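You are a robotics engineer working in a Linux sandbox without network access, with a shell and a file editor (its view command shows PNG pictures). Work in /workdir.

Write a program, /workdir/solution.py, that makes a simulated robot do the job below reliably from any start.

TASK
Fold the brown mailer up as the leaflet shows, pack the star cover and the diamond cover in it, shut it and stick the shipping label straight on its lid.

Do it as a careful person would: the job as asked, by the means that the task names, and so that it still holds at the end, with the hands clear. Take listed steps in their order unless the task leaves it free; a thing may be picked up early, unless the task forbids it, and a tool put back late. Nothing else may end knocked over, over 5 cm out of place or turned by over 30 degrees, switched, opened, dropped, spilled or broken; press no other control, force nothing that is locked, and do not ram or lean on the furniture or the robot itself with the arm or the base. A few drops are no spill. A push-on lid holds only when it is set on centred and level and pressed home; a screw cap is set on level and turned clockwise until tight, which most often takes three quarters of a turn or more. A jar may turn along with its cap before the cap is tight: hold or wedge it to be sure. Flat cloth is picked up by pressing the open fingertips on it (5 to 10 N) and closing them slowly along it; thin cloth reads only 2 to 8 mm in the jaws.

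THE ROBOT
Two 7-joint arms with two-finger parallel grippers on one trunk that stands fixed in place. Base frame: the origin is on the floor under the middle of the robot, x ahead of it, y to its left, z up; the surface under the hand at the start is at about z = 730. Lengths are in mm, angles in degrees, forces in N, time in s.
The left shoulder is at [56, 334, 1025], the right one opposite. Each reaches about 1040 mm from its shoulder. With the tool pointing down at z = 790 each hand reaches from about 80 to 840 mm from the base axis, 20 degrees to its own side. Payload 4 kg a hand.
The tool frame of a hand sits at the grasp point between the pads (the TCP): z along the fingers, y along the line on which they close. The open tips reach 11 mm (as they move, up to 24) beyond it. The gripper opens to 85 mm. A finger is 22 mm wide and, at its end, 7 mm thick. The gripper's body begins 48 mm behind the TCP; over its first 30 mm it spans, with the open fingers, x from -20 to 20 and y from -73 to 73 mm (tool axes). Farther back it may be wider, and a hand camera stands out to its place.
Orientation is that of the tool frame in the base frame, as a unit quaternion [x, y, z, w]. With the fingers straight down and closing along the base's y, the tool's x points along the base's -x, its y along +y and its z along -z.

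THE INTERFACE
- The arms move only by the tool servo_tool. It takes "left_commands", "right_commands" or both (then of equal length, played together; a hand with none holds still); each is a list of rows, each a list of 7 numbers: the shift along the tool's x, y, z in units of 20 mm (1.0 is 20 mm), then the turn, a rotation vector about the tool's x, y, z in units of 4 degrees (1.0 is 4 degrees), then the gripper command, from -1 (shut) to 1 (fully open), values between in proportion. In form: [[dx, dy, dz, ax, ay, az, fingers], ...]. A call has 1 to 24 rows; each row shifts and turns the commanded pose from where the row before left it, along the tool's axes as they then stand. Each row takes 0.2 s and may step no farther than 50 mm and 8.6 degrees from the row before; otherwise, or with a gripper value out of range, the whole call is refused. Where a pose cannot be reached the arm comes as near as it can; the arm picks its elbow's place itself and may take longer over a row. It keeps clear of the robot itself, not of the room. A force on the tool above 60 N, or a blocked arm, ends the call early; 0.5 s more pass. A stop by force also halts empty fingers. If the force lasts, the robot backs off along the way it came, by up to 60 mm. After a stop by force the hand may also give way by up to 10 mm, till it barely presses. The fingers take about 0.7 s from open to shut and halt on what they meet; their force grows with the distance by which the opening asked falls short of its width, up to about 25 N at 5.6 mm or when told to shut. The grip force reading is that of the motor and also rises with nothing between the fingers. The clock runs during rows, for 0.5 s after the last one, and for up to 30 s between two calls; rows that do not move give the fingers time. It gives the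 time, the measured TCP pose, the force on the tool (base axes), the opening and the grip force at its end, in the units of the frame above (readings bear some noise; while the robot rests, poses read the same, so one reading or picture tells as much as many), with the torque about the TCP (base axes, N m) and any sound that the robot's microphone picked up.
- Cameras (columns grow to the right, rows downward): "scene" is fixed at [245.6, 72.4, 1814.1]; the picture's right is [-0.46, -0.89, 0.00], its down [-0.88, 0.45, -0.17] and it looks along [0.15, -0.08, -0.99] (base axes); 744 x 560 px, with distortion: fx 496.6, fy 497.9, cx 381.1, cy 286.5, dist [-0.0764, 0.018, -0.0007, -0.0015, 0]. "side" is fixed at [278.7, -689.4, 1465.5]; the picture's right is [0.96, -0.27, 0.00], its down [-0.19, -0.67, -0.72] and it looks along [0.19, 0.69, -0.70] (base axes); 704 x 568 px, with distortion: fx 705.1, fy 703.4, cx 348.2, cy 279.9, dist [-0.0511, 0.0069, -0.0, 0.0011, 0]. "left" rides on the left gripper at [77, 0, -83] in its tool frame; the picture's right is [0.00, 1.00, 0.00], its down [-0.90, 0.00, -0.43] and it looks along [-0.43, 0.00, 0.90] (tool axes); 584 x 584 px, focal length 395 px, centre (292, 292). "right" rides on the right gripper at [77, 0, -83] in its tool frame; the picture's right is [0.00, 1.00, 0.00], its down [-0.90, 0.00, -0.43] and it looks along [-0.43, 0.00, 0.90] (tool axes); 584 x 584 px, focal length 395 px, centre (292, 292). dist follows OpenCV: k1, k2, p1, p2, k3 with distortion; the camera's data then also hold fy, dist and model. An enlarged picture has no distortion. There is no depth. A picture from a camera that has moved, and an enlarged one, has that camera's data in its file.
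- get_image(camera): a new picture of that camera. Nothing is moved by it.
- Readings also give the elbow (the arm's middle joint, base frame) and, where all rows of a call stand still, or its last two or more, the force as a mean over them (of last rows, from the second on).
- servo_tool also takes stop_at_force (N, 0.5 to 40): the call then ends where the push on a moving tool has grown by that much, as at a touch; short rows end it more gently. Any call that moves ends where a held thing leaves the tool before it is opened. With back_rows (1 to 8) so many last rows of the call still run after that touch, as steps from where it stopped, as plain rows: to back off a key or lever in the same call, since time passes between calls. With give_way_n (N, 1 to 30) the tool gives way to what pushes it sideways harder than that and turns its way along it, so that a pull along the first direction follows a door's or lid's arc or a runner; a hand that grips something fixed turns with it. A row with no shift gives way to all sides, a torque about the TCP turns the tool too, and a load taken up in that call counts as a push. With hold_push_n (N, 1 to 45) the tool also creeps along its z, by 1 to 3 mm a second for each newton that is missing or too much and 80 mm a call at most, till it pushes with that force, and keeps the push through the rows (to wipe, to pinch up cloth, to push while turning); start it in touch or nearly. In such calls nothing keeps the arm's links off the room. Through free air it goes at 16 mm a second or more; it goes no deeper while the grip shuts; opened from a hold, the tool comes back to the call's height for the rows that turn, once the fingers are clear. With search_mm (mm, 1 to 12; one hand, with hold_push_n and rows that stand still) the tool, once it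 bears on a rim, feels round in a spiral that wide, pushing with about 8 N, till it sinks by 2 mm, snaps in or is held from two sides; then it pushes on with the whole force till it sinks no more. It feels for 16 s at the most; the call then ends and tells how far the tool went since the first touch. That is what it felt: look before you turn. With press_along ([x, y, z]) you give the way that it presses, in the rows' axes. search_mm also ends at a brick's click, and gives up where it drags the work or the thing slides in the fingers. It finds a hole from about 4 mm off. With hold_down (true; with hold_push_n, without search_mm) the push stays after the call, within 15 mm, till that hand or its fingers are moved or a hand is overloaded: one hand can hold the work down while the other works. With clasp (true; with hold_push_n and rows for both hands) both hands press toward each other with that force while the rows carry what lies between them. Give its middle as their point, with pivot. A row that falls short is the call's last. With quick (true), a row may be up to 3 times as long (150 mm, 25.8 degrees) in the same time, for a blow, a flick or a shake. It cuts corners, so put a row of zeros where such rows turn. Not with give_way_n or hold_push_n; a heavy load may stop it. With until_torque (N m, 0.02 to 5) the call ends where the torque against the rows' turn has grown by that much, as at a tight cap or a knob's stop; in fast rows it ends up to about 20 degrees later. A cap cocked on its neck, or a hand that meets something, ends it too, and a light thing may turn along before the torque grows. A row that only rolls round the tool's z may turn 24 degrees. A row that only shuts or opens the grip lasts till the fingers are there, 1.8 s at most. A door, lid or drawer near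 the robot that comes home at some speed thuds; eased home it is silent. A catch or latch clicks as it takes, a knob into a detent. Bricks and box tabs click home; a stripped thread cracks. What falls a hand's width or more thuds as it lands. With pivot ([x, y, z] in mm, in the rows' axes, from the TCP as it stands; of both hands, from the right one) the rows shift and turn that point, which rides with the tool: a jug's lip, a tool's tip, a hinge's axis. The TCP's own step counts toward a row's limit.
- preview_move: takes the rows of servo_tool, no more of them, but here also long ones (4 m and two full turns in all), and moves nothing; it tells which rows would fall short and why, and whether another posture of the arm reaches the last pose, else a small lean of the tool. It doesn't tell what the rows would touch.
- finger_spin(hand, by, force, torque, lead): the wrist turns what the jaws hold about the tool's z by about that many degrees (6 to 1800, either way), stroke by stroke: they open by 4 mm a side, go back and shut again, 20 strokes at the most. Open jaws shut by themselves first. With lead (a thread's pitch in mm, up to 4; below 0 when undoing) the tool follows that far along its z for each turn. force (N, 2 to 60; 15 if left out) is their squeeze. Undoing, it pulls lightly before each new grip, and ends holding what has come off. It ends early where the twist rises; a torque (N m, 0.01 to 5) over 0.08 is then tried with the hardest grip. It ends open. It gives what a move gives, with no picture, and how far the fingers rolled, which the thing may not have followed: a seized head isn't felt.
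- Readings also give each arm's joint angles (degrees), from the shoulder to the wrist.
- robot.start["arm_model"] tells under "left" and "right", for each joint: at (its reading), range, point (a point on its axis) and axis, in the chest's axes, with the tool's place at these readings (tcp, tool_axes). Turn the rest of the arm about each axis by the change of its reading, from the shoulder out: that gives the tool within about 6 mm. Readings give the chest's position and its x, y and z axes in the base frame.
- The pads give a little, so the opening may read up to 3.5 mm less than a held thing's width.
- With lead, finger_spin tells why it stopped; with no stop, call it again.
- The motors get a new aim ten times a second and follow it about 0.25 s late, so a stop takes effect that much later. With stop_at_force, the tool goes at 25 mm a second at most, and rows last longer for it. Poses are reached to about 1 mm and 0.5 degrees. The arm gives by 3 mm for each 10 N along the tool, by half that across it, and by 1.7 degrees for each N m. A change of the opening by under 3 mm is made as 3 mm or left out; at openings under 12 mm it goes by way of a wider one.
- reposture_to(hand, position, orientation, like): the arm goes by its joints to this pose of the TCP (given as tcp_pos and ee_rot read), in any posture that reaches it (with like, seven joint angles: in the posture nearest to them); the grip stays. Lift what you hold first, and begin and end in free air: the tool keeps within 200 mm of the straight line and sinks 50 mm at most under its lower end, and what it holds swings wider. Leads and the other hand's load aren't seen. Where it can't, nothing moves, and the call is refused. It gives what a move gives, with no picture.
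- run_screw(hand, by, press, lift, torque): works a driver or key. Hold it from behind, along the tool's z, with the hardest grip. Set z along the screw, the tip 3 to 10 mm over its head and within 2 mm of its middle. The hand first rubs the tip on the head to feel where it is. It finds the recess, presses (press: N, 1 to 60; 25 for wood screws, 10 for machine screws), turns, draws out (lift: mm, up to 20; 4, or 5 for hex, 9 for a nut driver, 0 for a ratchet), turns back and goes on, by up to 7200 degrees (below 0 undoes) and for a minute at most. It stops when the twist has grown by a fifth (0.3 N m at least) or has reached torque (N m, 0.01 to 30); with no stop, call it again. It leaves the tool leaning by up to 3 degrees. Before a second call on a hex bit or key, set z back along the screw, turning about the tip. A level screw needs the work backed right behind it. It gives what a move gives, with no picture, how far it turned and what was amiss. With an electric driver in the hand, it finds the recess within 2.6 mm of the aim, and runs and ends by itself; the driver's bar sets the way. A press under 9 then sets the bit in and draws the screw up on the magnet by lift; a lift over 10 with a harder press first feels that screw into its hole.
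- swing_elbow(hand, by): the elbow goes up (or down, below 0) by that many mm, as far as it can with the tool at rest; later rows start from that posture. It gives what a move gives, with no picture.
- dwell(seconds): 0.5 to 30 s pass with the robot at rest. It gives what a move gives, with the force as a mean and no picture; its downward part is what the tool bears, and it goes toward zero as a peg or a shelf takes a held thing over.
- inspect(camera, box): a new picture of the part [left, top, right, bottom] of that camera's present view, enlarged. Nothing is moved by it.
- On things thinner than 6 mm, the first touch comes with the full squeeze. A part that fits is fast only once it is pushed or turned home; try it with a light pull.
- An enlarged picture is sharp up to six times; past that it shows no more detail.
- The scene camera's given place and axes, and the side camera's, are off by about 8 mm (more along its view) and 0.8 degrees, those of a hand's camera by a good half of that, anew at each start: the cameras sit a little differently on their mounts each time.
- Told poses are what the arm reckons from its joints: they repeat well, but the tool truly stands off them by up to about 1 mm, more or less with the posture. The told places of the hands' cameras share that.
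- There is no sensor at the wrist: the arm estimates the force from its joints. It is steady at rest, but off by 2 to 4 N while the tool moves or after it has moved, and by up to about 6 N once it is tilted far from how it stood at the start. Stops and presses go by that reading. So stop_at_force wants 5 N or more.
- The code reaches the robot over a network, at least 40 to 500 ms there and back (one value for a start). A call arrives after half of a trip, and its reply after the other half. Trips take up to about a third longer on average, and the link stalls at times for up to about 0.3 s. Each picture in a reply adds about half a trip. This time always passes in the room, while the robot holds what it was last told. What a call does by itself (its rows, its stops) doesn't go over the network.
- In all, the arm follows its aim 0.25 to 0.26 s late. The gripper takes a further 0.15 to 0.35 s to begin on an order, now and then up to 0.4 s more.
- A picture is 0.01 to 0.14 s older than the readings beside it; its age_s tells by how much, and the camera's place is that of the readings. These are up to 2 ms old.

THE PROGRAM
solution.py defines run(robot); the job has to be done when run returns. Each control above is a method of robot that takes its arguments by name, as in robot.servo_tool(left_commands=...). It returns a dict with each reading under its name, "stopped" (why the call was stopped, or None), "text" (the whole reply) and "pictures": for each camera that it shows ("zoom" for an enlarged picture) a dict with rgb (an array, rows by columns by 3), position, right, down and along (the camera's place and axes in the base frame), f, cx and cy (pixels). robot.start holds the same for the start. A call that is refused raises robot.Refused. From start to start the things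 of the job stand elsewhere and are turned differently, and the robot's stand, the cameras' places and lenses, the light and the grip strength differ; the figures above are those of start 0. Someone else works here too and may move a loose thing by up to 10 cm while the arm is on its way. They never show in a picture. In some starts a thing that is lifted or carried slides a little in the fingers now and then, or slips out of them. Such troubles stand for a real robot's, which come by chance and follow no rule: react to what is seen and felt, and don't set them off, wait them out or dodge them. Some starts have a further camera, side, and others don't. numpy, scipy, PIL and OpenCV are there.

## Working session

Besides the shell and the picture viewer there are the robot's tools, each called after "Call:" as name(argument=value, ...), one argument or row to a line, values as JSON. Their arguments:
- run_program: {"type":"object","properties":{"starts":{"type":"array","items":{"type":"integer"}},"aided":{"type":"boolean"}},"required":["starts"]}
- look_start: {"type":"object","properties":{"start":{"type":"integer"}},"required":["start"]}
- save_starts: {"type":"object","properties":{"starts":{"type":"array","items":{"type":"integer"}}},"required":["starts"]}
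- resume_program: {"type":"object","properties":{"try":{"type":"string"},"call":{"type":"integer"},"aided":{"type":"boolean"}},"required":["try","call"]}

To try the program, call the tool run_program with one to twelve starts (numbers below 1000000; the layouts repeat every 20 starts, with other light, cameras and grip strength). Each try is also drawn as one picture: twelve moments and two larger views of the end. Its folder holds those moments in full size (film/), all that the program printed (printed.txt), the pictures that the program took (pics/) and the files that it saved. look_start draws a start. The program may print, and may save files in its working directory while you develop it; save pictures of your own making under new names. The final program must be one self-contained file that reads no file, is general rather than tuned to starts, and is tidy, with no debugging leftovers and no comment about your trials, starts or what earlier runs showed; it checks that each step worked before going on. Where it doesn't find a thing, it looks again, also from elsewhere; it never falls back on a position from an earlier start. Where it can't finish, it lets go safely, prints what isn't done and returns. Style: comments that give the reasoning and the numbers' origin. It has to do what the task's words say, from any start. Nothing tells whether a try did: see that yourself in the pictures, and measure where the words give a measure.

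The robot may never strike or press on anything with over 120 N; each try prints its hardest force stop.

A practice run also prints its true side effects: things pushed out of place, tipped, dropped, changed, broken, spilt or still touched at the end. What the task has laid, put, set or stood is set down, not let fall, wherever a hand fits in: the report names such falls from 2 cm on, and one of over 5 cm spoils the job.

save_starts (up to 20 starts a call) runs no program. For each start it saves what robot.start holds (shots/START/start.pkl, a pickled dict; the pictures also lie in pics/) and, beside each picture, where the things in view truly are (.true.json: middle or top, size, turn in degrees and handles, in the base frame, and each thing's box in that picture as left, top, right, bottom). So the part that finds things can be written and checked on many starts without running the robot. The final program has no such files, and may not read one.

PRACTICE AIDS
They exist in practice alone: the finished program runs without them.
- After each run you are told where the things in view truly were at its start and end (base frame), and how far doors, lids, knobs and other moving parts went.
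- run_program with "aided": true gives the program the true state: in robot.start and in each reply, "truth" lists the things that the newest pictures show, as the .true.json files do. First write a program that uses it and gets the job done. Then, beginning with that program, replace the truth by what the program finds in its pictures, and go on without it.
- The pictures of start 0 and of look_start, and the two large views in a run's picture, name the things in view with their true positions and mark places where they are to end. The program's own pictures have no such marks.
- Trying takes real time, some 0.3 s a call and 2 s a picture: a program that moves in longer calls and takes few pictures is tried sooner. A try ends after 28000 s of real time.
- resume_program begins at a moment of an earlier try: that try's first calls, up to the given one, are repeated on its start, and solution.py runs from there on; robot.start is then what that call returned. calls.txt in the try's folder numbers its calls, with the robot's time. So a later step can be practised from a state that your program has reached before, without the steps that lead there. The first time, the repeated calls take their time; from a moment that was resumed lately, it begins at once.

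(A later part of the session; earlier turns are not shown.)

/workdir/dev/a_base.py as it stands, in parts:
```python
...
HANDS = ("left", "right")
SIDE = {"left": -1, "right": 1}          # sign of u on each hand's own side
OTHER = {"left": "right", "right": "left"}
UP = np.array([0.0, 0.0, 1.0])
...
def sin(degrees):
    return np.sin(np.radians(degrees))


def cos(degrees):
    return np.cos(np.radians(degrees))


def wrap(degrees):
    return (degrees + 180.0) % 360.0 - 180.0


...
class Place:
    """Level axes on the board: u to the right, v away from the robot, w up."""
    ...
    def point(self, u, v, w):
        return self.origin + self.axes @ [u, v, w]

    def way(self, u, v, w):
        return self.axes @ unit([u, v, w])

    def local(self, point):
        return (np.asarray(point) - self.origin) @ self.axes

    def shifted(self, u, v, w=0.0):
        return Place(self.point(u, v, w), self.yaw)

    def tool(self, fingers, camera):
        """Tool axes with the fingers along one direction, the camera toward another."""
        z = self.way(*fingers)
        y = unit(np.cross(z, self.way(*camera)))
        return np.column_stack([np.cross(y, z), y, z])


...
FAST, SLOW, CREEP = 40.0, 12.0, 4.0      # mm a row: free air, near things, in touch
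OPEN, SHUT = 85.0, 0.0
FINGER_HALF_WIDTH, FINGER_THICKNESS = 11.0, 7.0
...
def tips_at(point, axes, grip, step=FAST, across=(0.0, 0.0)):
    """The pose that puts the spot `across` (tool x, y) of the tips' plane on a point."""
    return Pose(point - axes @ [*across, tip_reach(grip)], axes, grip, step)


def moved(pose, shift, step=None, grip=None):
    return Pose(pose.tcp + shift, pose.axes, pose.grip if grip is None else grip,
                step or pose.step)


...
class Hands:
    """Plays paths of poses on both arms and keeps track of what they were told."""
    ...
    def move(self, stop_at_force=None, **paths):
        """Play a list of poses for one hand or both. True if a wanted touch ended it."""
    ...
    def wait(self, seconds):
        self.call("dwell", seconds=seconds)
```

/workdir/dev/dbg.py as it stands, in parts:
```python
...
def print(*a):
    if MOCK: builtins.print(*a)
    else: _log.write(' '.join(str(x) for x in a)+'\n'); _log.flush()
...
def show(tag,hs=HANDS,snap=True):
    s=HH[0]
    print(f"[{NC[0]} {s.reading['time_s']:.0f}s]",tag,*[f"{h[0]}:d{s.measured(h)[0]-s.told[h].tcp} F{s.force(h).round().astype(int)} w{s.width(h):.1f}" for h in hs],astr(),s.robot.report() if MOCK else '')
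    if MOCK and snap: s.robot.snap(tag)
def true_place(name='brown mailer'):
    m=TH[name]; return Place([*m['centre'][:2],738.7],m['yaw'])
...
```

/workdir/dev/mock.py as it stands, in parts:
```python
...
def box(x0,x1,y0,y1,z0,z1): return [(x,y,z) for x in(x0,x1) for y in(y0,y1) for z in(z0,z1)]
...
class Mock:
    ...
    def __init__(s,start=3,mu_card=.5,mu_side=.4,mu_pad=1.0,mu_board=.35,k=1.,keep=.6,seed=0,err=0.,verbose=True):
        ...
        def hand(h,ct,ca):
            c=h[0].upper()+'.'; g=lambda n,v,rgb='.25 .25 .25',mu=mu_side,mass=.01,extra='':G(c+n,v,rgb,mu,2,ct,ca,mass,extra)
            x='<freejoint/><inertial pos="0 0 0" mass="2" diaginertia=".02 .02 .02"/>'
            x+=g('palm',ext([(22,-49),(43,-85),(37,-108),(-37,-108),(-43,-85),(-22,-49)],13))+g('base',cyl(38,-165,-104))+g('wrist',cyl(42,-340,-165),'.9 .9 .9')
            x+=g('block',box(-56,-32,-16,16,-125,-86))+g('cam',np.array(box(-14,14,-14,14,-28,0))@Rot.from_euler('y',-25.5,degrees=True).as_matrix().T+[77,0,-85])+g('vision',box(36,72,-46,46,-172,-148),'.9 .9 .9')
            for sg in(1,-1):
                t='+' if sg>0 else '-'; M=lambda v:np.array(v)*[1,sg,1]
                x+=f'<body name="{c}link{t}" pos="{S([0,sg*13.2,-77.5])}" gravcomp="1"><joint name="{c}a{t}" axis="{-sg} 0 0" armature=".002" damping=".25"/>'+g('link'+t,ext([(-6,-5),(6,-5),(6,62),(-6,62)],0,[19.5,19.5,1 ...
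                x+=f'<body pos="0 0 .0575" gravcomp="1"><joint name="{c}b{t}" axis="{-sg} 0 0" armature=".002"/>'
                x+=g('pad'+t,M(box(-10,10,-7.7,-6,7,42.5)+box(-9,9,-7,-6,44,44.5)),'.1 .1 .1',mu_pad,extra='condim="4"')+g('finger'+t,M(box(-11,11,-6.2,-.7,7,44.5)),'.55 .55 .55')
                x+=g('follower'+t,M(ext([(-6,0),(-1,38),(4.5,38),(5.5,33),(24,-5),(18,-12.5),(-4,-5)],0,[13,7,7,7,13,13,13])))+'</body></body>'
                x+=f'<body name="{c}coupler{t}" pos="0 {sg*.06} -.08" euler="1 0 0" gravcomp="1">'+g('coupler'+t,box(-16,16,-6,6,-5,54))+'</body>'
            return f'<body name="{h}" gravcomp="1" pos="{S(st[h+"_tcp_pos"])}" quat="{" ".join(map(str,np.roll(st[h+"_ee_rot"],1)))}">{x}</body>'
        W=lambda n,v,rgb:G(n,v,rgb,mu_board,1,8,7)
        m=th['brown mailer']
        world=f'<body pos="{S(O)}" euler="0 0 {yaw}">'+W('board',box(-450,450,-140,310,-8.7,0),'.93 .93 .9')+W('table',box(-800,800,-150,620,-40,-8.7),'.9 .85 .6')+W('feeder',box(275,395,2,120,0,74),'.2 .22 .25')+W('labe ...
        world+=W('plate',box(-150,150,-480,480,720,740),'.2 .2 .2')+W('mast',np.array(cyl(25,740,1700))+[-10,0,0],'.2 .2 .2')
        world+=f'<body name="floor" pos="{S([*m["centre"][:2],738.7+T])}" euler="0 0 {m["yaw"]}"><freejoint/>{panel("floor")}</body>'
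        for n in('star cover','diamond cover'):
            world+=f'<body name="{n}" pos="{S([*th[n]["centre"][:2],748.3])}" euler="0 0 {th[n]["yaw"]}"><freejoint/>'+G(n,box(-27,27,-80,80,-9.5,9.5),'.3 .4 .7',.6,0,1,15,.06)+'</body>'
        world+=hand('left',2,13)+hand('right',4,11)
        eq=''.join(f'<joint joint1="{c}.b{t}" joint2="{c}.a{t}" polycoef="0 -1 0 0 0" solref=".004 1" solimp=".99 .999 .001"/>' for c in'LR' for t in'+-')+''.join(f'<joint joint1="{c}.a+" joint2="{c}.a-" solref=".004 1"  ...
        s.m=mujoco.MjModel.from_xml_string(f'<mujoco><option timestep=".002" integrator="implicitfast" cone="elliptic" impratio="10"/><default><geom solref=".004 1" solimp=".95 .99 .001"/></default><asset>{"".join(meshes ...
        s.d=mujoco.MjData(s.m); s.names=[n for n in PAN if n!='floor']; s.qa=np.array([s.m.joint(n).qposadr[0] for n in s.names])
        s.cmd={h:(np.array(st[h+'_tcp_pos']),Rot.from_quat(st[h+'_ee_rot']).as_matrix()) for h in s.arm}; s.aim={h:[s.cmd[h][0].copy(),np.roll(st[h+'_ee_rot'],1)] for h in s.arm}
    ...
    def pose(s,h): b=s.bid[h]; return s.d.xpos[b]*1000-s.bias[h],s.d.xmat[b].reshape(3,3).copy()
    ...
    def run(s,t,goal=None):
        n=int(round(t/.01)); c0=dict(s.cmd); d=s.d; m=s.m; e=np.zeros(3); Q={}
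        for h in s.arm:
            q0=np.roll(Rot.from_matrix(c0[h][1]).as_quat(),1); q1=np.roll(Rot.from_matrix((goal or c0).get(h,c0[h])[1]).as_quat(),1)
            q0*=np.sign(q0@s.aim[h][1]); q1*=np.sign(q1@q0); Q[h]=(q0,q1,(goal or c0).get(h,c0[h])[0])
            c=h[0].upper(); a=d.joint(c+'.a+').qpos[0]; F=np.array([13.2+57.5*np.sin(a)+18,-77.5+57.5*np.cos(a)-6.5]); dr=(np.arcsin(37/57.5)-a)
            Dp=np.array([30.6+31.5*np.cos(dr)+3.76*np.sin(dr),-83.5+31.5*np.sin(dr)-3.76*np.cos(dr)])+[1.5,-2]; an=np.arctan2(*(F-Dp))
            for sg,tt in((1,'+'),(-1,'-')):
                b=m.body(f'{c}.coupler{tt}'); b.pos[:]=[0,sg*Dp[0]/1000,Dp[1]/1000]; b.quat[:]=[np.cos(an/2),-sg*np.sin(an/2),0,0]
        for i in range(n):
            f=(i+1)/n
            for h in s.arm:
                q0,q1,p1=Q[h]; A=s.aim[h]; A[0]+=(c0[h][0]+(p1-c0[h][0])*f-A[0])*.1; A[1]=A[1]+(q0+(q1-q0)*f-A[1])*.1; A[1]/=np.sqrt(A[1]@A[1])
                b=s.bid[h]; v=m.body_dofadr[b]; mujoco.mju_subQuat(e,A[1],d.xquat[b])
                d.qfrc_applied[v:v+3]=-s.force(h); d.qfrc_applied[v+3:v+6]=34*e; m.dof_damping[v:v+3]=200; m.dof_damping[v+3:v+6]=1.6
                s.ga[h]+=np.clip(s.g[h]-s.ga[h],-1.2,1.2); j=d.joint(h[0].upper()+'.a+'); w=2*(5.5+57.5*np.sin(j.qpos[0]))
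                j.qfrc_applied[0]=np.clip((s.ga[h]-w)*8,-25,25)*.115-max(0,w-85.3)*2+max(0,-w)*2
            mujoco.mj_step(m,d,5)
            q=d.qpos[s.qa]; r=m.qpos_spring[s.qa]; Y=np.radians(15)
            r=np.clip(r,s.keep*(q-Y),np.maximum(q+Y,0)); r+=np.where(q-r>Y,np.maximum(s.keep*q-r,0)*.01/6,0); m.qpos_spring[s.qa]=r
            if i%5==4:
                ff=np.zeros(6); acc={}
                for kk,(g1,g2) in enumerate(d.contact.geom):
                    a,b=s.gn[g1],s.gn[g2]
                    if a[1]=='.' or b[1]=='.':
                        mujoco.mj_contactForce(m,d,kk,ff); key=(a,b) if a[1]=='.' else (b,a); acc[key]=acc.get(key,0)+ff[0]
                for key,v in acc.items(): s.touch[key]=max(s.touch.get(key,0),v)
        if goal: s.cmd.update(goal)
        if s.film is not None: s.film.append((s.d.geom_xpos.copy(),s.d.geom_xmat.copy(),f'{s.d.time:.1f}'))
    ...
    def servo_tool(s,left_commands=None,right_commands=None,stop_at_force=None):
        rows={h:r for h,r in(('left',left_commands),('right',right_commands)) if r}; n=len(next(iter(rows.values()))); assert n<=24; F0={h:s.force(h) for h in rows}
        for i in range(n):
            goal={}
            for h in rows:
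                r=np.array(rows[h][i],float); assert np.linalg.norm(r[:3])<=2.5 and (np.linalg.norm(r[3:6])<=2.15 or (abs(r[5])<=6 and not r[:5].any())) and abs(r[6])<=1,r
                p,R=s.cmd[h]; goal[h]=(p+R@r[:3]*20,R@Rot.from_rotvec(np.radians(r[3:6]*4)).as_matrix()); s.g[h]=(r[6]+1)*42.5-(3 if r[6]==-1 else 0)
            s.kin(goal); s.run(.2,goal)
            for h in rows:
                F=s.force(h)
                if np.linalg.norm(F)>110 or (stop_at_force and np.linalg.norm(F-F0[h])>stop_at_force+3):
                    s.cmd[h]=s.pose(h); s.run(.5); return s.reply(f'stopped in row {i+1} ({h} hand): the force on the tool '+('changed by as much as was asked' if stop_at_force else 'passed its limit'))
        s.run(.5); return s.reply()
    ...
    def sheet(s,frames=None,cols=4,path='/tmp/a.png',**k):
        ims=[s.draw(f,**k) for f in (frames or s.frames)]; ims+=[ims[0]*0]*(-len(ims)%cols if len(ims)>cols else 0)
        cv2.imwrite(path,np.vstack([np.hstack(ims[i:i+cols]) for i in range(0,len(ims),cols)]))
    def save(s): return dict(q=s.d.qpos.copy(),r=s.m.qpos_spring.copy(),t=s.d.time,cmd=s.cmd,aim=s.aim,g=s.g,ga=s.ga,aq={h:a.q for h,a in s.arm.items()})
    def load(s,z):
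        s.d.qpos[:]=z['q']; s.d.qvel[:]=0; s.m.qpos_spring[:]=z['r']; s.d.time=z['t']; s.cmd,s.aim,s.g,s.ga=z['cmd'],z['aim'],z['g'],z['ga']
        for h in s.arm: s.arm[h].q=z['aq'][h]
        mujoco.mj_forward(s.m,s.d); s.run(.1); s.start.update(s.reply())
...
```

Call:
run_program(
  starts=[7],
  aided=true,
)

```text
start 7: the program ran to its end; ended at 36 s after 21 calls; force stops 0; side effects: po box is still touched; picture: runs/014_start7/film.png
truly, at the start (base frame, mm): brown mailer middle [554.0, -1.0, 740.0], turned -90.0 degrees; star cover middle [585.0, 289.0, 748.0], turned -90.0 degrees; brown mailer inside top [558.0, -1.0, 742.0], turned -90.0 degrees; diamond cover middle [585.0, 379.0, 748.0], turned -90.0 degrees; shipping label middle [577.0, -336.0, 814.0], turned -90.0 degrees; brown mailer left inner wall middle [555.0, 203.0, 740.0], turned to 0.0 degrees (shut 90.0, open 0.0); brown mailer left wall top middle [555.0, 169.0, 740.0], turned to 0.0 degrees (shut 90.0, open 0.0); brown mailer left front ear middle [467.0, 125.0, 740.0], turned to -0.0 degrees (shut 90.0, open 0.0); brown mailer right front ear middle [466.0, -126.0, 740.0], turned to -0.0 degrees (shut 90.0, open 0.0); brown mailer left outer wall middle [555.0, 134.0, 740.0], turned to -0.0 degrees (shut 90.0, open 0.0); brown mailer front wall middle [465.0, 0.0, 740.0], turned to 0.0 degrees (shut 90.0, open 0.0); brown mailer right outer wall middle [554.0, -136.0, 740.0], turned to -0.0 degrees (shut 90.0, open 0.0); brown mailer right wall top middle [554.0, -171.0, 740.0], turned to 0.0 degrees (shut 90.0, open 0.0); brown mailer right inner wall middle [554.0, -205.0, 740.0], turned to 0.0 degrees (shut 90.0, open 0.0); brown mailer left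 back ear middle [642.0, 125.0, 740.0], turned to 0.0 degrees (shut 90.0, open 0.0); brown mailer right back ear middle [641.0, -126.0, 740.0], turned to 0.0 degrees (shut 90.0, open 0.0)
truly, at the end (base frame, mm): brown mailer middle [556.0, -1.0, 740.0], turned -90.0 degrees; star cover middle [585.0, 289.0, 748.0], turned -90.0 degrees; brown mailer inside top [560.0, -1.0, 742.0], turned -90.0 degrees; diamond cover middle [585.0, 379.0, 748.0], turned -90.0 degrees; shipping label middle [577.0, -336.0, 814.0], turned -90.0 degrees; brown mailer front wall middle [467.0, -2.0, 741.0], turned to 1.2 degrees (shut 90.0, open 0.0); brown mailer right front ear middle [469.0, -127.0, 741.0], turned to 0.0 degrees (shut 90.0, open 0.0); brown mailer left outer wall middle [555.0, 134.0, 740.0], turned to 0.0 degrees (shut 90.0, open 0.0); white work board middle [639.0, -1.0, 734.0], turned -90.0 degrees; brown mailer back wall middle [645.0, -1.0, 740.0], turned to -0.0 degrees (shut 90.0, open 0.0); brown mailer left front ear middle [468.0, 124.0, 741.0], turned to 0.0 degrees (shut 90.0, open 0.0); brown mailer left back ear middle [643.0, 125.0, 740.0], turned to 0.0 degrees (shut 90.0, open 0.0); brown mailer left wall top middle [555.0, 169.0, 740.0], turned to -0.0 degrees (shut 90.0, open 0.0); brown mailer right outer wall middle [557.0, -136.0, 740.0], turned to -0.0 degrees (shut 90.0, open 0.0); brown mailer left inner wall middle [555.0, 203.0, 740.0], turned to -0.0 degrees (shut 90.0, open 0.0); brown mailer right wall top middle [557.0, -171.0, 740.0], turned to 0.0 degrees (shut 90.0, open 0.0)
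truly, parts that move: brown mailer left inner wall turns from 90 (shut) to 0 (open) degrees: 0 at the start, 0 to 0 on the way, -0 at the end; brown mailer left wall top turns from 90 (shut) to 0 (open) degrees: 0 at the start, 0 to 0 on the way, -0 at the end; brown mailer left front ear turns from 90 (shut) to 0 (open) degrees: -0 at the start, -0 to -0 on the way, 0 at the end; brown mailer right front ear turns from 90 (shut) to 0 (open) degrees: -0 at the start, -0 to -0 on the way, 0 at the end; brown mailer left outer wall turns from 90 (shut) to 0 (open) degrees: -0 at the start, -0 to -0 on the way, 0 at the end; brown mailer front wall turns from 90 (shut) to 0 (open) degrees: 0 at the start, 0 to 1.2 on the way, 1.2 at the end; brown mailer right outer wall turns from 90 (shut) to 0 (open) degrees: -0 at the start, -0 to -0 on the way, -0 at the end; brown mailer right wall top turns from 90 (shut) to 0 (open) degrees: 0 at the start, 0 to 0 on the way, 0 at the end
```

```bash
cd /workdir; cat $(ls -d runs/*|tail -1)/log.txt
```

```text
[2 5s] hold l:d[0.7 0.7 9.5] F[-4  5 20] w85.7 r:d[-0.9 -0.4 -0.1] F[ 2  0 -1] w85.3 M[554, -1, 740] -90.0 t0  
[3 6s] board r:d[0.2 0.5 1.8] F[0 0 4] w85.3 M[554, -1, 740] -90.0 t0  
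[4 8s] t4 w-1 p1.5 r:d[-1.6  0.5  0.5] F[-6  0  2] w85.3 M[554, -1, 740] -90.0 t0  
[5 10s]    up r:d[0.5 0.4 0.3] F[ 0 -1 -2] w85.3 M[555, -1, 740] -90.0 t0 fw=1 
[7 14s] t4 w-1 p2.5 r:d[-1.7  0.7  0.4] F[-4  0  2] w85.3 M[555, -1, 740] -90.0 t0 fw=1 
[8 15s]    up r:d[-0.   0.  -0.5] F[ 0 -1 -2] w85.3 M[555, -1, 740] -90.0 t0  
[10 18s] t4 w1 p2 r:d[-0.7 -0.2 -0.4] F[-4 -1 -1] w85.3 M[556, -1, 740] -90.0 t0  
[11 20s]    up r:d[ 0.3  0.4 -0.1] F[ 0 -1  0] w85.3 M[556, -1, 740] -90.0 t0  
[13 23s] t3 w-1 p2 r:d[-0.8  0.4  0.3] F[-3 -1  2] w85.3 M[556, -1, 740] -90.0 t0  
[14 25s]    up r:d[ 0.5 -0.5 -0.3] F[ 0 -1 -1] w85.3 M[556, -1, 740] -90.0 t0  
[16 28s] t8 w-1 p2 r:d[-0.4  0.5  0.9] F[-2  0  3] w85.3 M[556, -1, 740] -90.0 t0  
[17 30s]    up r:d[ 0.3 -0.1 -0.4] F[ 0 -1 -2] w85.3 M[556, -1, 740] -90.0 t0 fw=1 
[19 33s] t15 w0 p2 r:d[-0.6  0.2  0.9] F[-3  0  1] w85.3 M[556, -1, 740] -90.0 t0 fw=1 
[20 35s]    up r:d[-0.  -0.6 -0. ] F[ 0 -1 -4] w85.3 M[556, -1, 740] -90.0 t0 fw=1 
```

```bash
cd /workdir/dev
python3 - <<'EOF'
s=open('mock.py').read()
s=s.replace("[(u,v,w) for u in(-235,235) for v,w in((352,-9),(560,230),(600,-9))]","[(u,v,w) for u in(-225,225) for v,w in((350,-9),(490,262),(560,-9))]")
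s=s.replace("box(-150,150,-480,480,720,740)","box(-150,160,-465,465,720,740)")
s=s.replace("+max(0,-w)*2","+max(0,-w)*4").replace("-(3 if r[6]==-1 else 0)","-(1 if r[6]==-1 else 0)")
s=s.replace("b.quat[:]=[np.cos(an/2),-sg*np.sin(an/2),0,0]","b.quat[:]=[np.cos(an/2),-sg*np.sin(an/2),0,0]; b.sameframe[:]=0")
s=s.replace("f'<body name=\"{c}coupler{t}\" pos=\"0 {sg*.06} -.08\" euler=\"1 0 0\" gravcomp=\"1\">'","f'<body name=\"{c}coupler{t}\" pos=\"0 {sg*.06} -.08\" euler=\"1 0 0\" gravcomp=\"1\">'")
open('mock.py','w').write(s)
EOF
cat > c_steps.py <<'EOF'


# ---------------------------------------------------------------- folding

CARD = 3.0                # thickness of the board that the mailer is cut from
HALF_U, HALF_V = 103.3, 57.4      # the floor, crease to crease
WALL = 63.0
FRONT, BACK = -1, 1


def wall_axes(end, angle):
    """Crease point, way up and inward normal of the front or back wall (box axes)."""
    return (np.array([0.0, end * HALF_V, CARD / 2]), np.array([0.0, end * cos(angle), sin(angle)]),
            np.array([0.0, -end * sin(angle), cos(angle)]))


def leaning(box, hand, lean, camera=(0, -1, 0)):
    """Tool axes with the wrist leaning out to the hand's own side."""
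    return box.tool((-SIDE[hand] * sin(lean), 0, -cos(lean)), camera)


def finger_at(point, axes, grip, toward, step=SLOW, face=0.0):
    """The pose that puts the tip of one finger, the one lying `toward`, on a point.

    face = 0 means the edge of its pad, face = 1 the edge of its back.
    """
    across = np.sign(axes[:, 1] @ toward) * (grip / 2 + face * FINGER_THICKNESS)
    return tips_at(point, axes, grip, step, (0.0, across))


def slide_blank(hands, blank, goal):
    """Press both hands on the flat blank and slide it to another place."""
    hub, radius = np.array([0.0, 25.0, CARD]), 120.0
    swing = wrap(goal.yaw - blank.yaw)
    count = int(abs(swing) // 6) + 1
    paths = {}
    for hand in HANDS:
        track = []
        for part in np.linspace(0, 1, count + 1):
            pair = Place((1 - part) * blank.point(*hub) + part * goal.point(*hub),
                         -90.0 + (part - 0.5) * swing)
            axes = pair.tool((0, 0, -1), (-SIDE[hand] * sin(35), -cos(35), 0))
            track.append(tips_at(pair.point(SIDE[hand] * radius, 0, -3.5), axes, SHUT, SLOW))
        paths[hand] = [moved(track[0], 60 * UP, FAST), moved(track[0], 12 * UP, FAST), track[0],
                       *track, track[-1], moved(track[-1], 12 * UP), moved(track[-1], 60 * UP, FAST)]
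    hands.move(**paths)


def wall_pinch(box, hand, angle, grip=SHUT, step=SLOW, out=0.0):
    """The pose that holds the front wall, standing at an angle, near the hand's own end."""
    crease, up, _ = wall_axes(FRONT, angle)
    side = np.array([SIDE[hand], 0.0, 0.0])
    wrist = up * cos(30) + side * sin(30)
    return tips_at(box.point(*(crease + 55 * side + 30 * up + out * wrist)),
                   box.tool(-wrist, -side), grip, step)


def raise_front_wall(hands, box):
    """Left hand pins the floor; the right one lifts the overhanging wall and pinches it."""
    pin = tips_at(box.point(-75, 0, CARD), leaning(box, "left", 20, (1, 0, 0)), OPEN, SLOW,
                  (-FINGER_HALF_WIDTH, 0))
    axes = box.tool((0, sin(15), -cos(15)), (-1, 0, 0))

    def pad(radius, angle, step):
        crease, up, inward = wall_axes(FRONT, angle)
        spot = crease + [35, 0, 0] + radius * up - inward * CARD / 2
        return finger_at(box.point(*spot), axes, OPEN, box.way(0, -1, 0), step)

    ready = pad(72, -3.5, SLOW)
    hands.move(left=[moved(pin, 60 * UP, FAST), moved(pin, 15 * UP, FAST), moved(pin, -10 * UP)],
               right=[moved(ready, 70 * UP, FAST), moved(ready, 20 * UP, FAST), ready])
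    show('ready')
    hands.move(right=[pad(60.5, -4, CREEP), pad(60, 5, CREEP), pad(59, 15, CREEP), pad(57, 28, 6),
                      pad(54, 42, 8), pad(46, 58, SLOW), pad(34, 75, SLOW)])
    show('pushed')
    hands.move(right=[wall_pinch(box, "right", 75, 24)])
    hands.grip("right", SHUT)
    show('pinched')
    hands.move(left=[moved(pin, 15 * UP), moved(pin, box.axes @ [-60, 0, 120], FAST)])


def wall_swing(box, hand, begin, end, press=0.0):
    count = int(abs(end - begin) // 7) + 1
    return [moved(wall_pinch(box, hand, angle), -press * UP)
            for angle in np.linspace(begin, end, count + 1)[1:]]


def raise_back_wall(hands, box):
    """The right hand lifts the blank by its front wall; the left one gets under the back wall."""
    axes = box.tool((cos(20) * cos(20), -cos(20) * sin(20), -sin(20)), (0, 0, 1))

    def bar(u, v, w, step=SLOW):
        return tips_at(box.point(u, v, w), axes, SHUT, step)

    hands.move(right=[wall_pinch(box, "right", 114)], left=[bar(-190, 115, 120, FAST), bar(-190, 115, 20, FAST)])
    show('bar ready')
    high = box.shifted(0, 0, 80)
    hands.move(right=wall_swing(box, "right", 114, 70) + [wall_pinch(high, "right", 70)])
    show('lifted')
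    hands.move(left=[bar(-80, 115, 20, 25)])
    show('under')
    hands.move(right=[wall_pinch(box, "right", 90)], left=[bar(-80, 108, 55)])
    show('down')
    for front, v, w in ((105, 92, 66), (108, 72, 70), (100, 58, 62), (88, 42, 54)):
        hands.move(right=[moved(wall_pinch(box, "right", front), -2 * UP)], left=[bar(-80, v, w)])
        show(f'push {v}')
    hands.wait(8)
    hands.move(right=wall_swing(box, "right", 88, 75, 4), left=[bar(-80, 70, 52), bar(-90, 100, 45), bar(-190, 120, 45, FAST)])
    show('back up')


def fold_ears(hands, box, hand):
    """Sweep the two ears on the hand's side round their creases, well past square."""
    side = np.array([SIDE[hand], 0.0, 0.0])
    axes = leaning(box, hand, 45)
    for end, wall_angle in ((BACK, 68), (FRONT, 75)):
        crease, up, inward = wall_axes(end, wall_angle)
        sweep = []
        for angle in (-35, 0, 30, 60, 90, 113):
            along = side * cos(angle) + inward * sin(angle)
            behind = side * sin(angle) - inward * cos(angle)
            thick = np.abs(box.way(*behind) @ axes[:, :2]) @ [FINGER_HALF_WIDTH, FINGER_THICKNESS]
            u, v, _ = crease + 100 * side + 16 * up + 36 * along + (thick + CARD / 2) * behind
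            sweep.append(tips_at(box.point(u, v, 28), axes, SHUT, SLOW))
        outside = tips_at(box.point(SIDE[hand] * 175, end * 105, 28), axes, SHUT)
        hands.move(**{hand: [outside, *sweep]})
        show('ear', (hand,))
        hands.wait(2)
        hands.move(**{hand: [tips_at(box.point(SIDE[hand] * 175, end * 40, 28), axes, SHUT, 25)]})
    show('ears done')


def take_front_wall(hands, box, hand, angle):
    hands.move(**{hand: [wall_pinch(box, hand, angle, 40, FAST, 90), wall_pinch(box, hand, angle, 40, 25)]})
    hands.grip(hand, SHUT)


def leave_front_wall(hands, box, hand, angle):
    hands.move(**{hand: [wall_pinch(box, hand, angle)]})
    hands.grip(hand, 40)
    hands.move(**{hand: [wall_pinch(box, hand, angle, 40, FAST, 90)]})


def roll_side(hands, box, hand, hold):
    """Raise one side flap and roll it over the ears. `hold` is the other hand's pose."""
    side, holder, grip = SIDE[hand], OTHER[hand], 38.0
    inward = box.way(-side, 0, 0)

    def upper(u, w, lean, step=SLOW, place=box):
        return finger_at(place.point(side * u, 0, w), leaning(box, hand, lean), grip, inward, step)

    aside = box.shifted(-side * 70, 0, 0)
    lifted = moved(hold, aside.origin - box.origin + 55 * UP, 20)
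    hands.move(**{holder: [moved(hold, 55 * UP), lifted], hand: [upper(255, 160, 40, FAST, aside)]})
    hands.move(**{hand: [upper(255, 35, 40, FAST, aside), upper(232, 35, 40, SLOW, aside)]})
    show('under')
    hands.move(**{holder: [moved(lifted, -20 * UP), moved(hold, 35 * UP), moved(hold, -4 * UP)],
                  hand: [upper(220, 70, 40, SLOW, aside), upper(205, 90, 40), upper(180, 80, 40)]})
    show('ramp')
    for u, w, lean in ((140, 95, 40), (105, 100, 40), (82, 90, 40), (72, 75, 30), (69, 58, 15), (68, 36, 0)):
        hands.move(**{hand: [upper(u, w, lean)]})
        show(f'roll {u} {w}')
    straddle = tips_at(box.point(side * 100, 0, 14), leaning(box, hand, 0), 20, CREEP)
    hands.move(**{hand: [moved(straddle, 20 * UP + 4 * inward), moved(straddle, 4 * inward)]})
    show('g20')
    hands.move(**{hand: [straddle._replace(grip=SHUT)] * 3})
    show('squeezed')
EOF
cat > e1.py <<'EOF'
def board_place():
    c=true_place('shipping label'); return c.shifted(-335,-24)
def st1(H):
    B=board_place()
    for i in range(6):
        M=true_place(); d=wrap(B.yaw-M.yaw); u,v,_=B.local(M.origin)
        if abs(d)<2 and abs(u)<12 and abs(v+33)<5: break
        if abs(d)>25:
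            g=Place(B.point(6,75,0),M.yaw+np.clip(d,-65,65)).shifted(0,-45)
        else: g=B.shifted(0,-35)
        slide_blank(H,M,g); show('slid',()); print('  goal',g.origin,g.yaw)
    raise_front_wall(H,M)
    W=Place(B.point(0,np.clip(470-B.origin[0],-60,100),0),B.yaw)
    H.move(right=wall_swing(M,'right',75,114)+[wall_pinch(W,'right',114)]); show('114')
def st2(H):
    raise_back_wall(H,true_place())
def st3(H):
    M=true_place()
    fold_ears(H,M,'left')
    H.move(left=[moved(H.told['left'],90*UP,FAST)])
    take_front_wall(H,M,'left',75); show('both'); leave_front_wall(H,M,'right',75)
    H.move(left=[moved(wall_pinch(M,'left',75),-4*UP)],right=[tips_at(M.point(180,0,110),leaning(M,'right',45),SHUT)])
    fold_ears(H,true_place(),'right')
def st4(H):
    M=true_place(); H.move(right=[moved(H.told['right'],110*UP,FAST)])
    roll_side(H,M,'right',moved(H.told['left'],4*UP))
STAGES=[st1,st2,st3,st4]
def run(robot):
    H=Hands(robot)
    try:
        for f in STAGES[FIRST:LAST]: f(H)
    except Exception: print(traceback.format_exc())
FIRST,LAST=0,4
EOF
cat > t.py <<'EOF'
import sys,pickle,os
sys.path.insert(0,'/workdir/dev'); from mock import *
# usage: t.py start first last [sheet kwargs] [mock kwargs]
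st,a,b=map(int,sys.argv[1:4]); kw=eval(f'dict({sys.argv[4]})') if len(sys.argv)>4 else {}; mk=eval(f'dict({sys.argv[5]})') if len(sys.argv)>5 else {}
G={'MOCK':True}; exec(compile(''.join(open('/workdir/dev/'+f).read() for f in('a_base.py','c_steps.py','dbg.py','e1.py')),'all','exec'),G)
r=Mock(st,**mk); told=None
if a>0: z,told=pickle.load(open(f'/tmp/m{st}_{a}.pkl','rb')); r.load(z)
H=G['Hands'](r)
if told: H.told={h:G['Pose'](*t) for h,t in told.items()}
try:
    for i in range(a,b):
        G['STAGES'][i](H); pickle.dump((r.save(),{h:tuple(t) for h,t in H.told.items()}),open(f'/tmp/m{st}_{i+1}.pkl','wb'))
except G['Trouble'] as e: print('TROUBLE',e); G['show']('trouble')
if kw:
    sel=kw.pop('sel',None); r.sheet([r.frames[i] for i in sel] if sel else None,**kw)
EOF
time python3 t.py 3 0 2 "az=-50,el=20,half=210,size=350"
```

```text
[1 4s] slid M[438, -30, 740] -89.5 t0  
      touch L.finger+/low:85 L.finger-/low:36 L.pad+/low:38 L.pad-/low:23 R.finger+/row:2 R.finger-/row:3 R.pad+/row:130 R.pad-/row:108
  goal [412.  -30.  738.7] -90.0
[2 7s] slid M[435, -31, 740] -89.8 t0  
      touch L.pad+/low:30 L.pad-/low:56 R.finger+/row:5 R.finger-/row:10 R.pad+/row:20 R.pad-/row:28
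  goal [412.  -30.  738.7] -90.0
[3 10s] slid M[430, -29, 740] -89.4 t0  
      touch L.finger+/low:3 L.finger-/low:5 L.pad+/low:12 L.pad-/low:12 R.pad+/row:13 R.pad-/row:9
  goal [412.  -30.  738.7] -90.0
[4 12s] slid M[426, -30, 740] -89.5 t0  
      touch L.finger+/low:6 L.finger-/low:8 L.pad+/low:57 L.pad-/low:46 R.finger+/floor:2 R.finger+/row:11 R.finger-/row:8 R.pad+/row:75 R.pad-/row:58
  goal [412.  -30.  738.7] -90.0
[5 15s] slid M[424, -28, 740] -89.3 t0  
      touch L.finger-/low:7 L.pad+/low:32 L.pad-/low:55 R.finger+/row:15 R.finger-/row:11 R.pad+/row:118 R.pad-/row:119
  goal [412.  -30.  738.7] -90.0
[6 18s] slid M[422, -29, 740] -89.4 t0  
      touch L.pad+/low:13 L.pad-/low:16 R.finger+/row:14 R.finger-/row:23 R.pad+/row:19 R.pad-/row:5
  goal [412.  -30.  738.7] -90.0
[7 21s] ready l:d[0.  0.6 9.5] F[ 0 -5 29] w85.5 r:d[0.  0.  0.1] F[0 0 0] w85.0 M[422, -29, 740] -89.4 t0  
      touch L.finger+/floor:15 L.finger-/floor:15
[8 25s] pushed l:d[1.5 1.7 9.5] F[ 9  1 28] w85.5 r:d[-2.8 -0.5  2.4] F[-13  -3   5] w85.5 M[427, -28, 740] -87.1 t0 fw=69 
      touch L.coupler+/fw:10 L.finger+/floor:15 L.finger-/floor:19 R.pad-/fw:14
      WARN {'HANDS CLOSE': (0, 'L.cam', 'R.coupler+')}
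[10 28s] pinched l:d[0.7 1.3 9.5] F[ 4 -2 28] w85.5 r:d[0.6 0.1 2.4] F[5 3 9] w13.2 M[439, -27, 740] -80.4 t0 fw=50 
      touch L.coupler+/fw:11 L.coupler+/lfe:4 L.finger+/floor:16 L.finger-/floor:19 R.finger+/fw:3 R.pad+/fw:29 R.pad-/fw:22
      WARN {'HANDS CLOSE': (0, 'L.vision', 'R.vision')}
[12 32s] 114 l:d[-0. -0. -0.] F[0 0 0] w85.0 r:d[-0.  -1.   4.6] F[-4  0 17] w2.5 M[467, -40, 740] -89.9 t0 fw=114 
      touch L.finger+/floor:14 L.finger-/floor:13 R.finger+/fw:7 R.pad+/fw:32 R.pad-/fw:51
[13 35s] bar ready l:d[-0.  -0.   0.1] F[0 0 0] w0.0 r:d[ 0.1 -0.4  2.9] F[-2  1 11] w2.4 M[466, -50, 740] -89.7 t0 fw=114 
      touch R.pad+/fw:30 R.pad-/fw:40
[14 38s] lifted l:d[-0. -0.  0.] F[0 0 0] w0.0 r:d[ 0.   0.  -0.2] F[ 0  0 -1] w2.3 M[467, -49, 805] -89.9 t12 bw=-1 fw=58 low=-1 row=-1 
      touch R.pad+/fw:67 R.pad-/fw:73
[15 40s] under l:d[-0.3  0.7  0.1] F[-2  2  0] w20.2 r:d[ 0.4 -0.4 -0.1] F[ 2 -2  0] w3.0 M[471, -59, 807] -95.1 t9 fw=63 lbe=6 llw=2 low=-1 l=-1 row=-1 
      touch L.coupler-/llw:4 L.follower-/llw:12 L.link+/lbe:2 R.pad+/fw:33 R.pad-/fw:32
[16 41s] down l:d[ 0.3  0.2 -0.3] F[ 1  1 -2] w0.0 r:d[-0.2 -0.8  2.3] F[-1 -1  7] w2.2 M[465, -51, 757] -89.9 t17 bw=18 fw=106 lbe=24 llw=4 
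      touch L.coupler+/lbe:12 L.coupler-/llw:10 L.finger+/bw:4 L.finger+/lbe:7 L.finger-/lbe:4 L.follower+/lbe:5 L.follower-/llw:9 L.link+/lbe:4 L.link+/llw:8 L.link-/llw:6 R.pad+/fw:44 R.pad-/fw:47
[17 43s] push 92 l:d[ 0.7  0.6 -0.1] F[ 3  2 -1] w0.0 r:d[-0.4 -1.   2.6] F[-4 -2  9] w2.5 M[465, -51, 750] -89.2 t10 bw=52 fw=115 lbe=9 l=1 
      touch L.finger+/bw:2 L.follower+/bw:16 L.follower+/lbe:14 L.link+/llw:10 L.link-/llw:6 R.pad+/fw:39 R.pad-/fw:45
[18 43s] push 72 l:d[ 0.9  0.6 -0.1] F[ 4  1 -1] w9.4 r:d[-0.6 -0.6  1.7] F[-4 -1  6] w2.8 M[463, -47, 749] -84.5 t9 bw=69 fw=115 lbe=9 llw=2 l=3 
      touch L.follower+/bw:10 L.follower+/lbe:3 L.follower+/llw:5 R.pad+/fw:59 R.pad-/fw:67
[19 44s] push 58 l:d[0.9 0.6 0.1] F[4 1 0] w7.1 r:d[-0.7 -0.3  0.4] F[-4 -1  1] w6.1 M[459, -41, 751] -78.2 t10 bw=67 fw=103 lbe=9 l=2 
      touch L.coupler+/llw:2 L.follower+/bw:9 L.follower+/lbe:7 L.follower+/llw:4 R.pad+/fw:52 R.pad-/fw:69
[20 45s] push 42 l:d[0.8 0.5 0. ] F[4 1 0] w13.3 r:d[-0.5 -0.3  0.4] F[-3 -1  1] w7.0 M[453, -37, 764] -75.6 t21 bw=52 fw=101 lbe=16 llw=2 low=-1 row=1 
      touch L.cam/llw:3 L.coupler+/lbe:4 L.finger+/bw:25 L.follower+/bw:7 L.follower+/lbe:1 R.link+/fw:15 R.pad+/fw:48 R.pad-/fw:69
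[22 56s] back up l:d[-0.  -0.1  0. ] F[0 0 0] w17.6 r:d[-0.  -0.1  0.1] F[0 0 0] w2.5 M[462, -46, 753] -88.5 t5 bw=34 fw=73 lbe=9 low=-1 l=-2 rfe=2 row=2 rwt=2 
      touch L.cam/llw:2 L.coupler+/lbe:7 L.finger+/bw:34 L.follower+/bw:16 L.follower+/lbe:7 R.link+/fw:21 R.link-/fw:23 R.pad+/fw:76 R.pad-/fw:86
real	0m12.855s
user	0m12.817s
sys	0m0.128s
```

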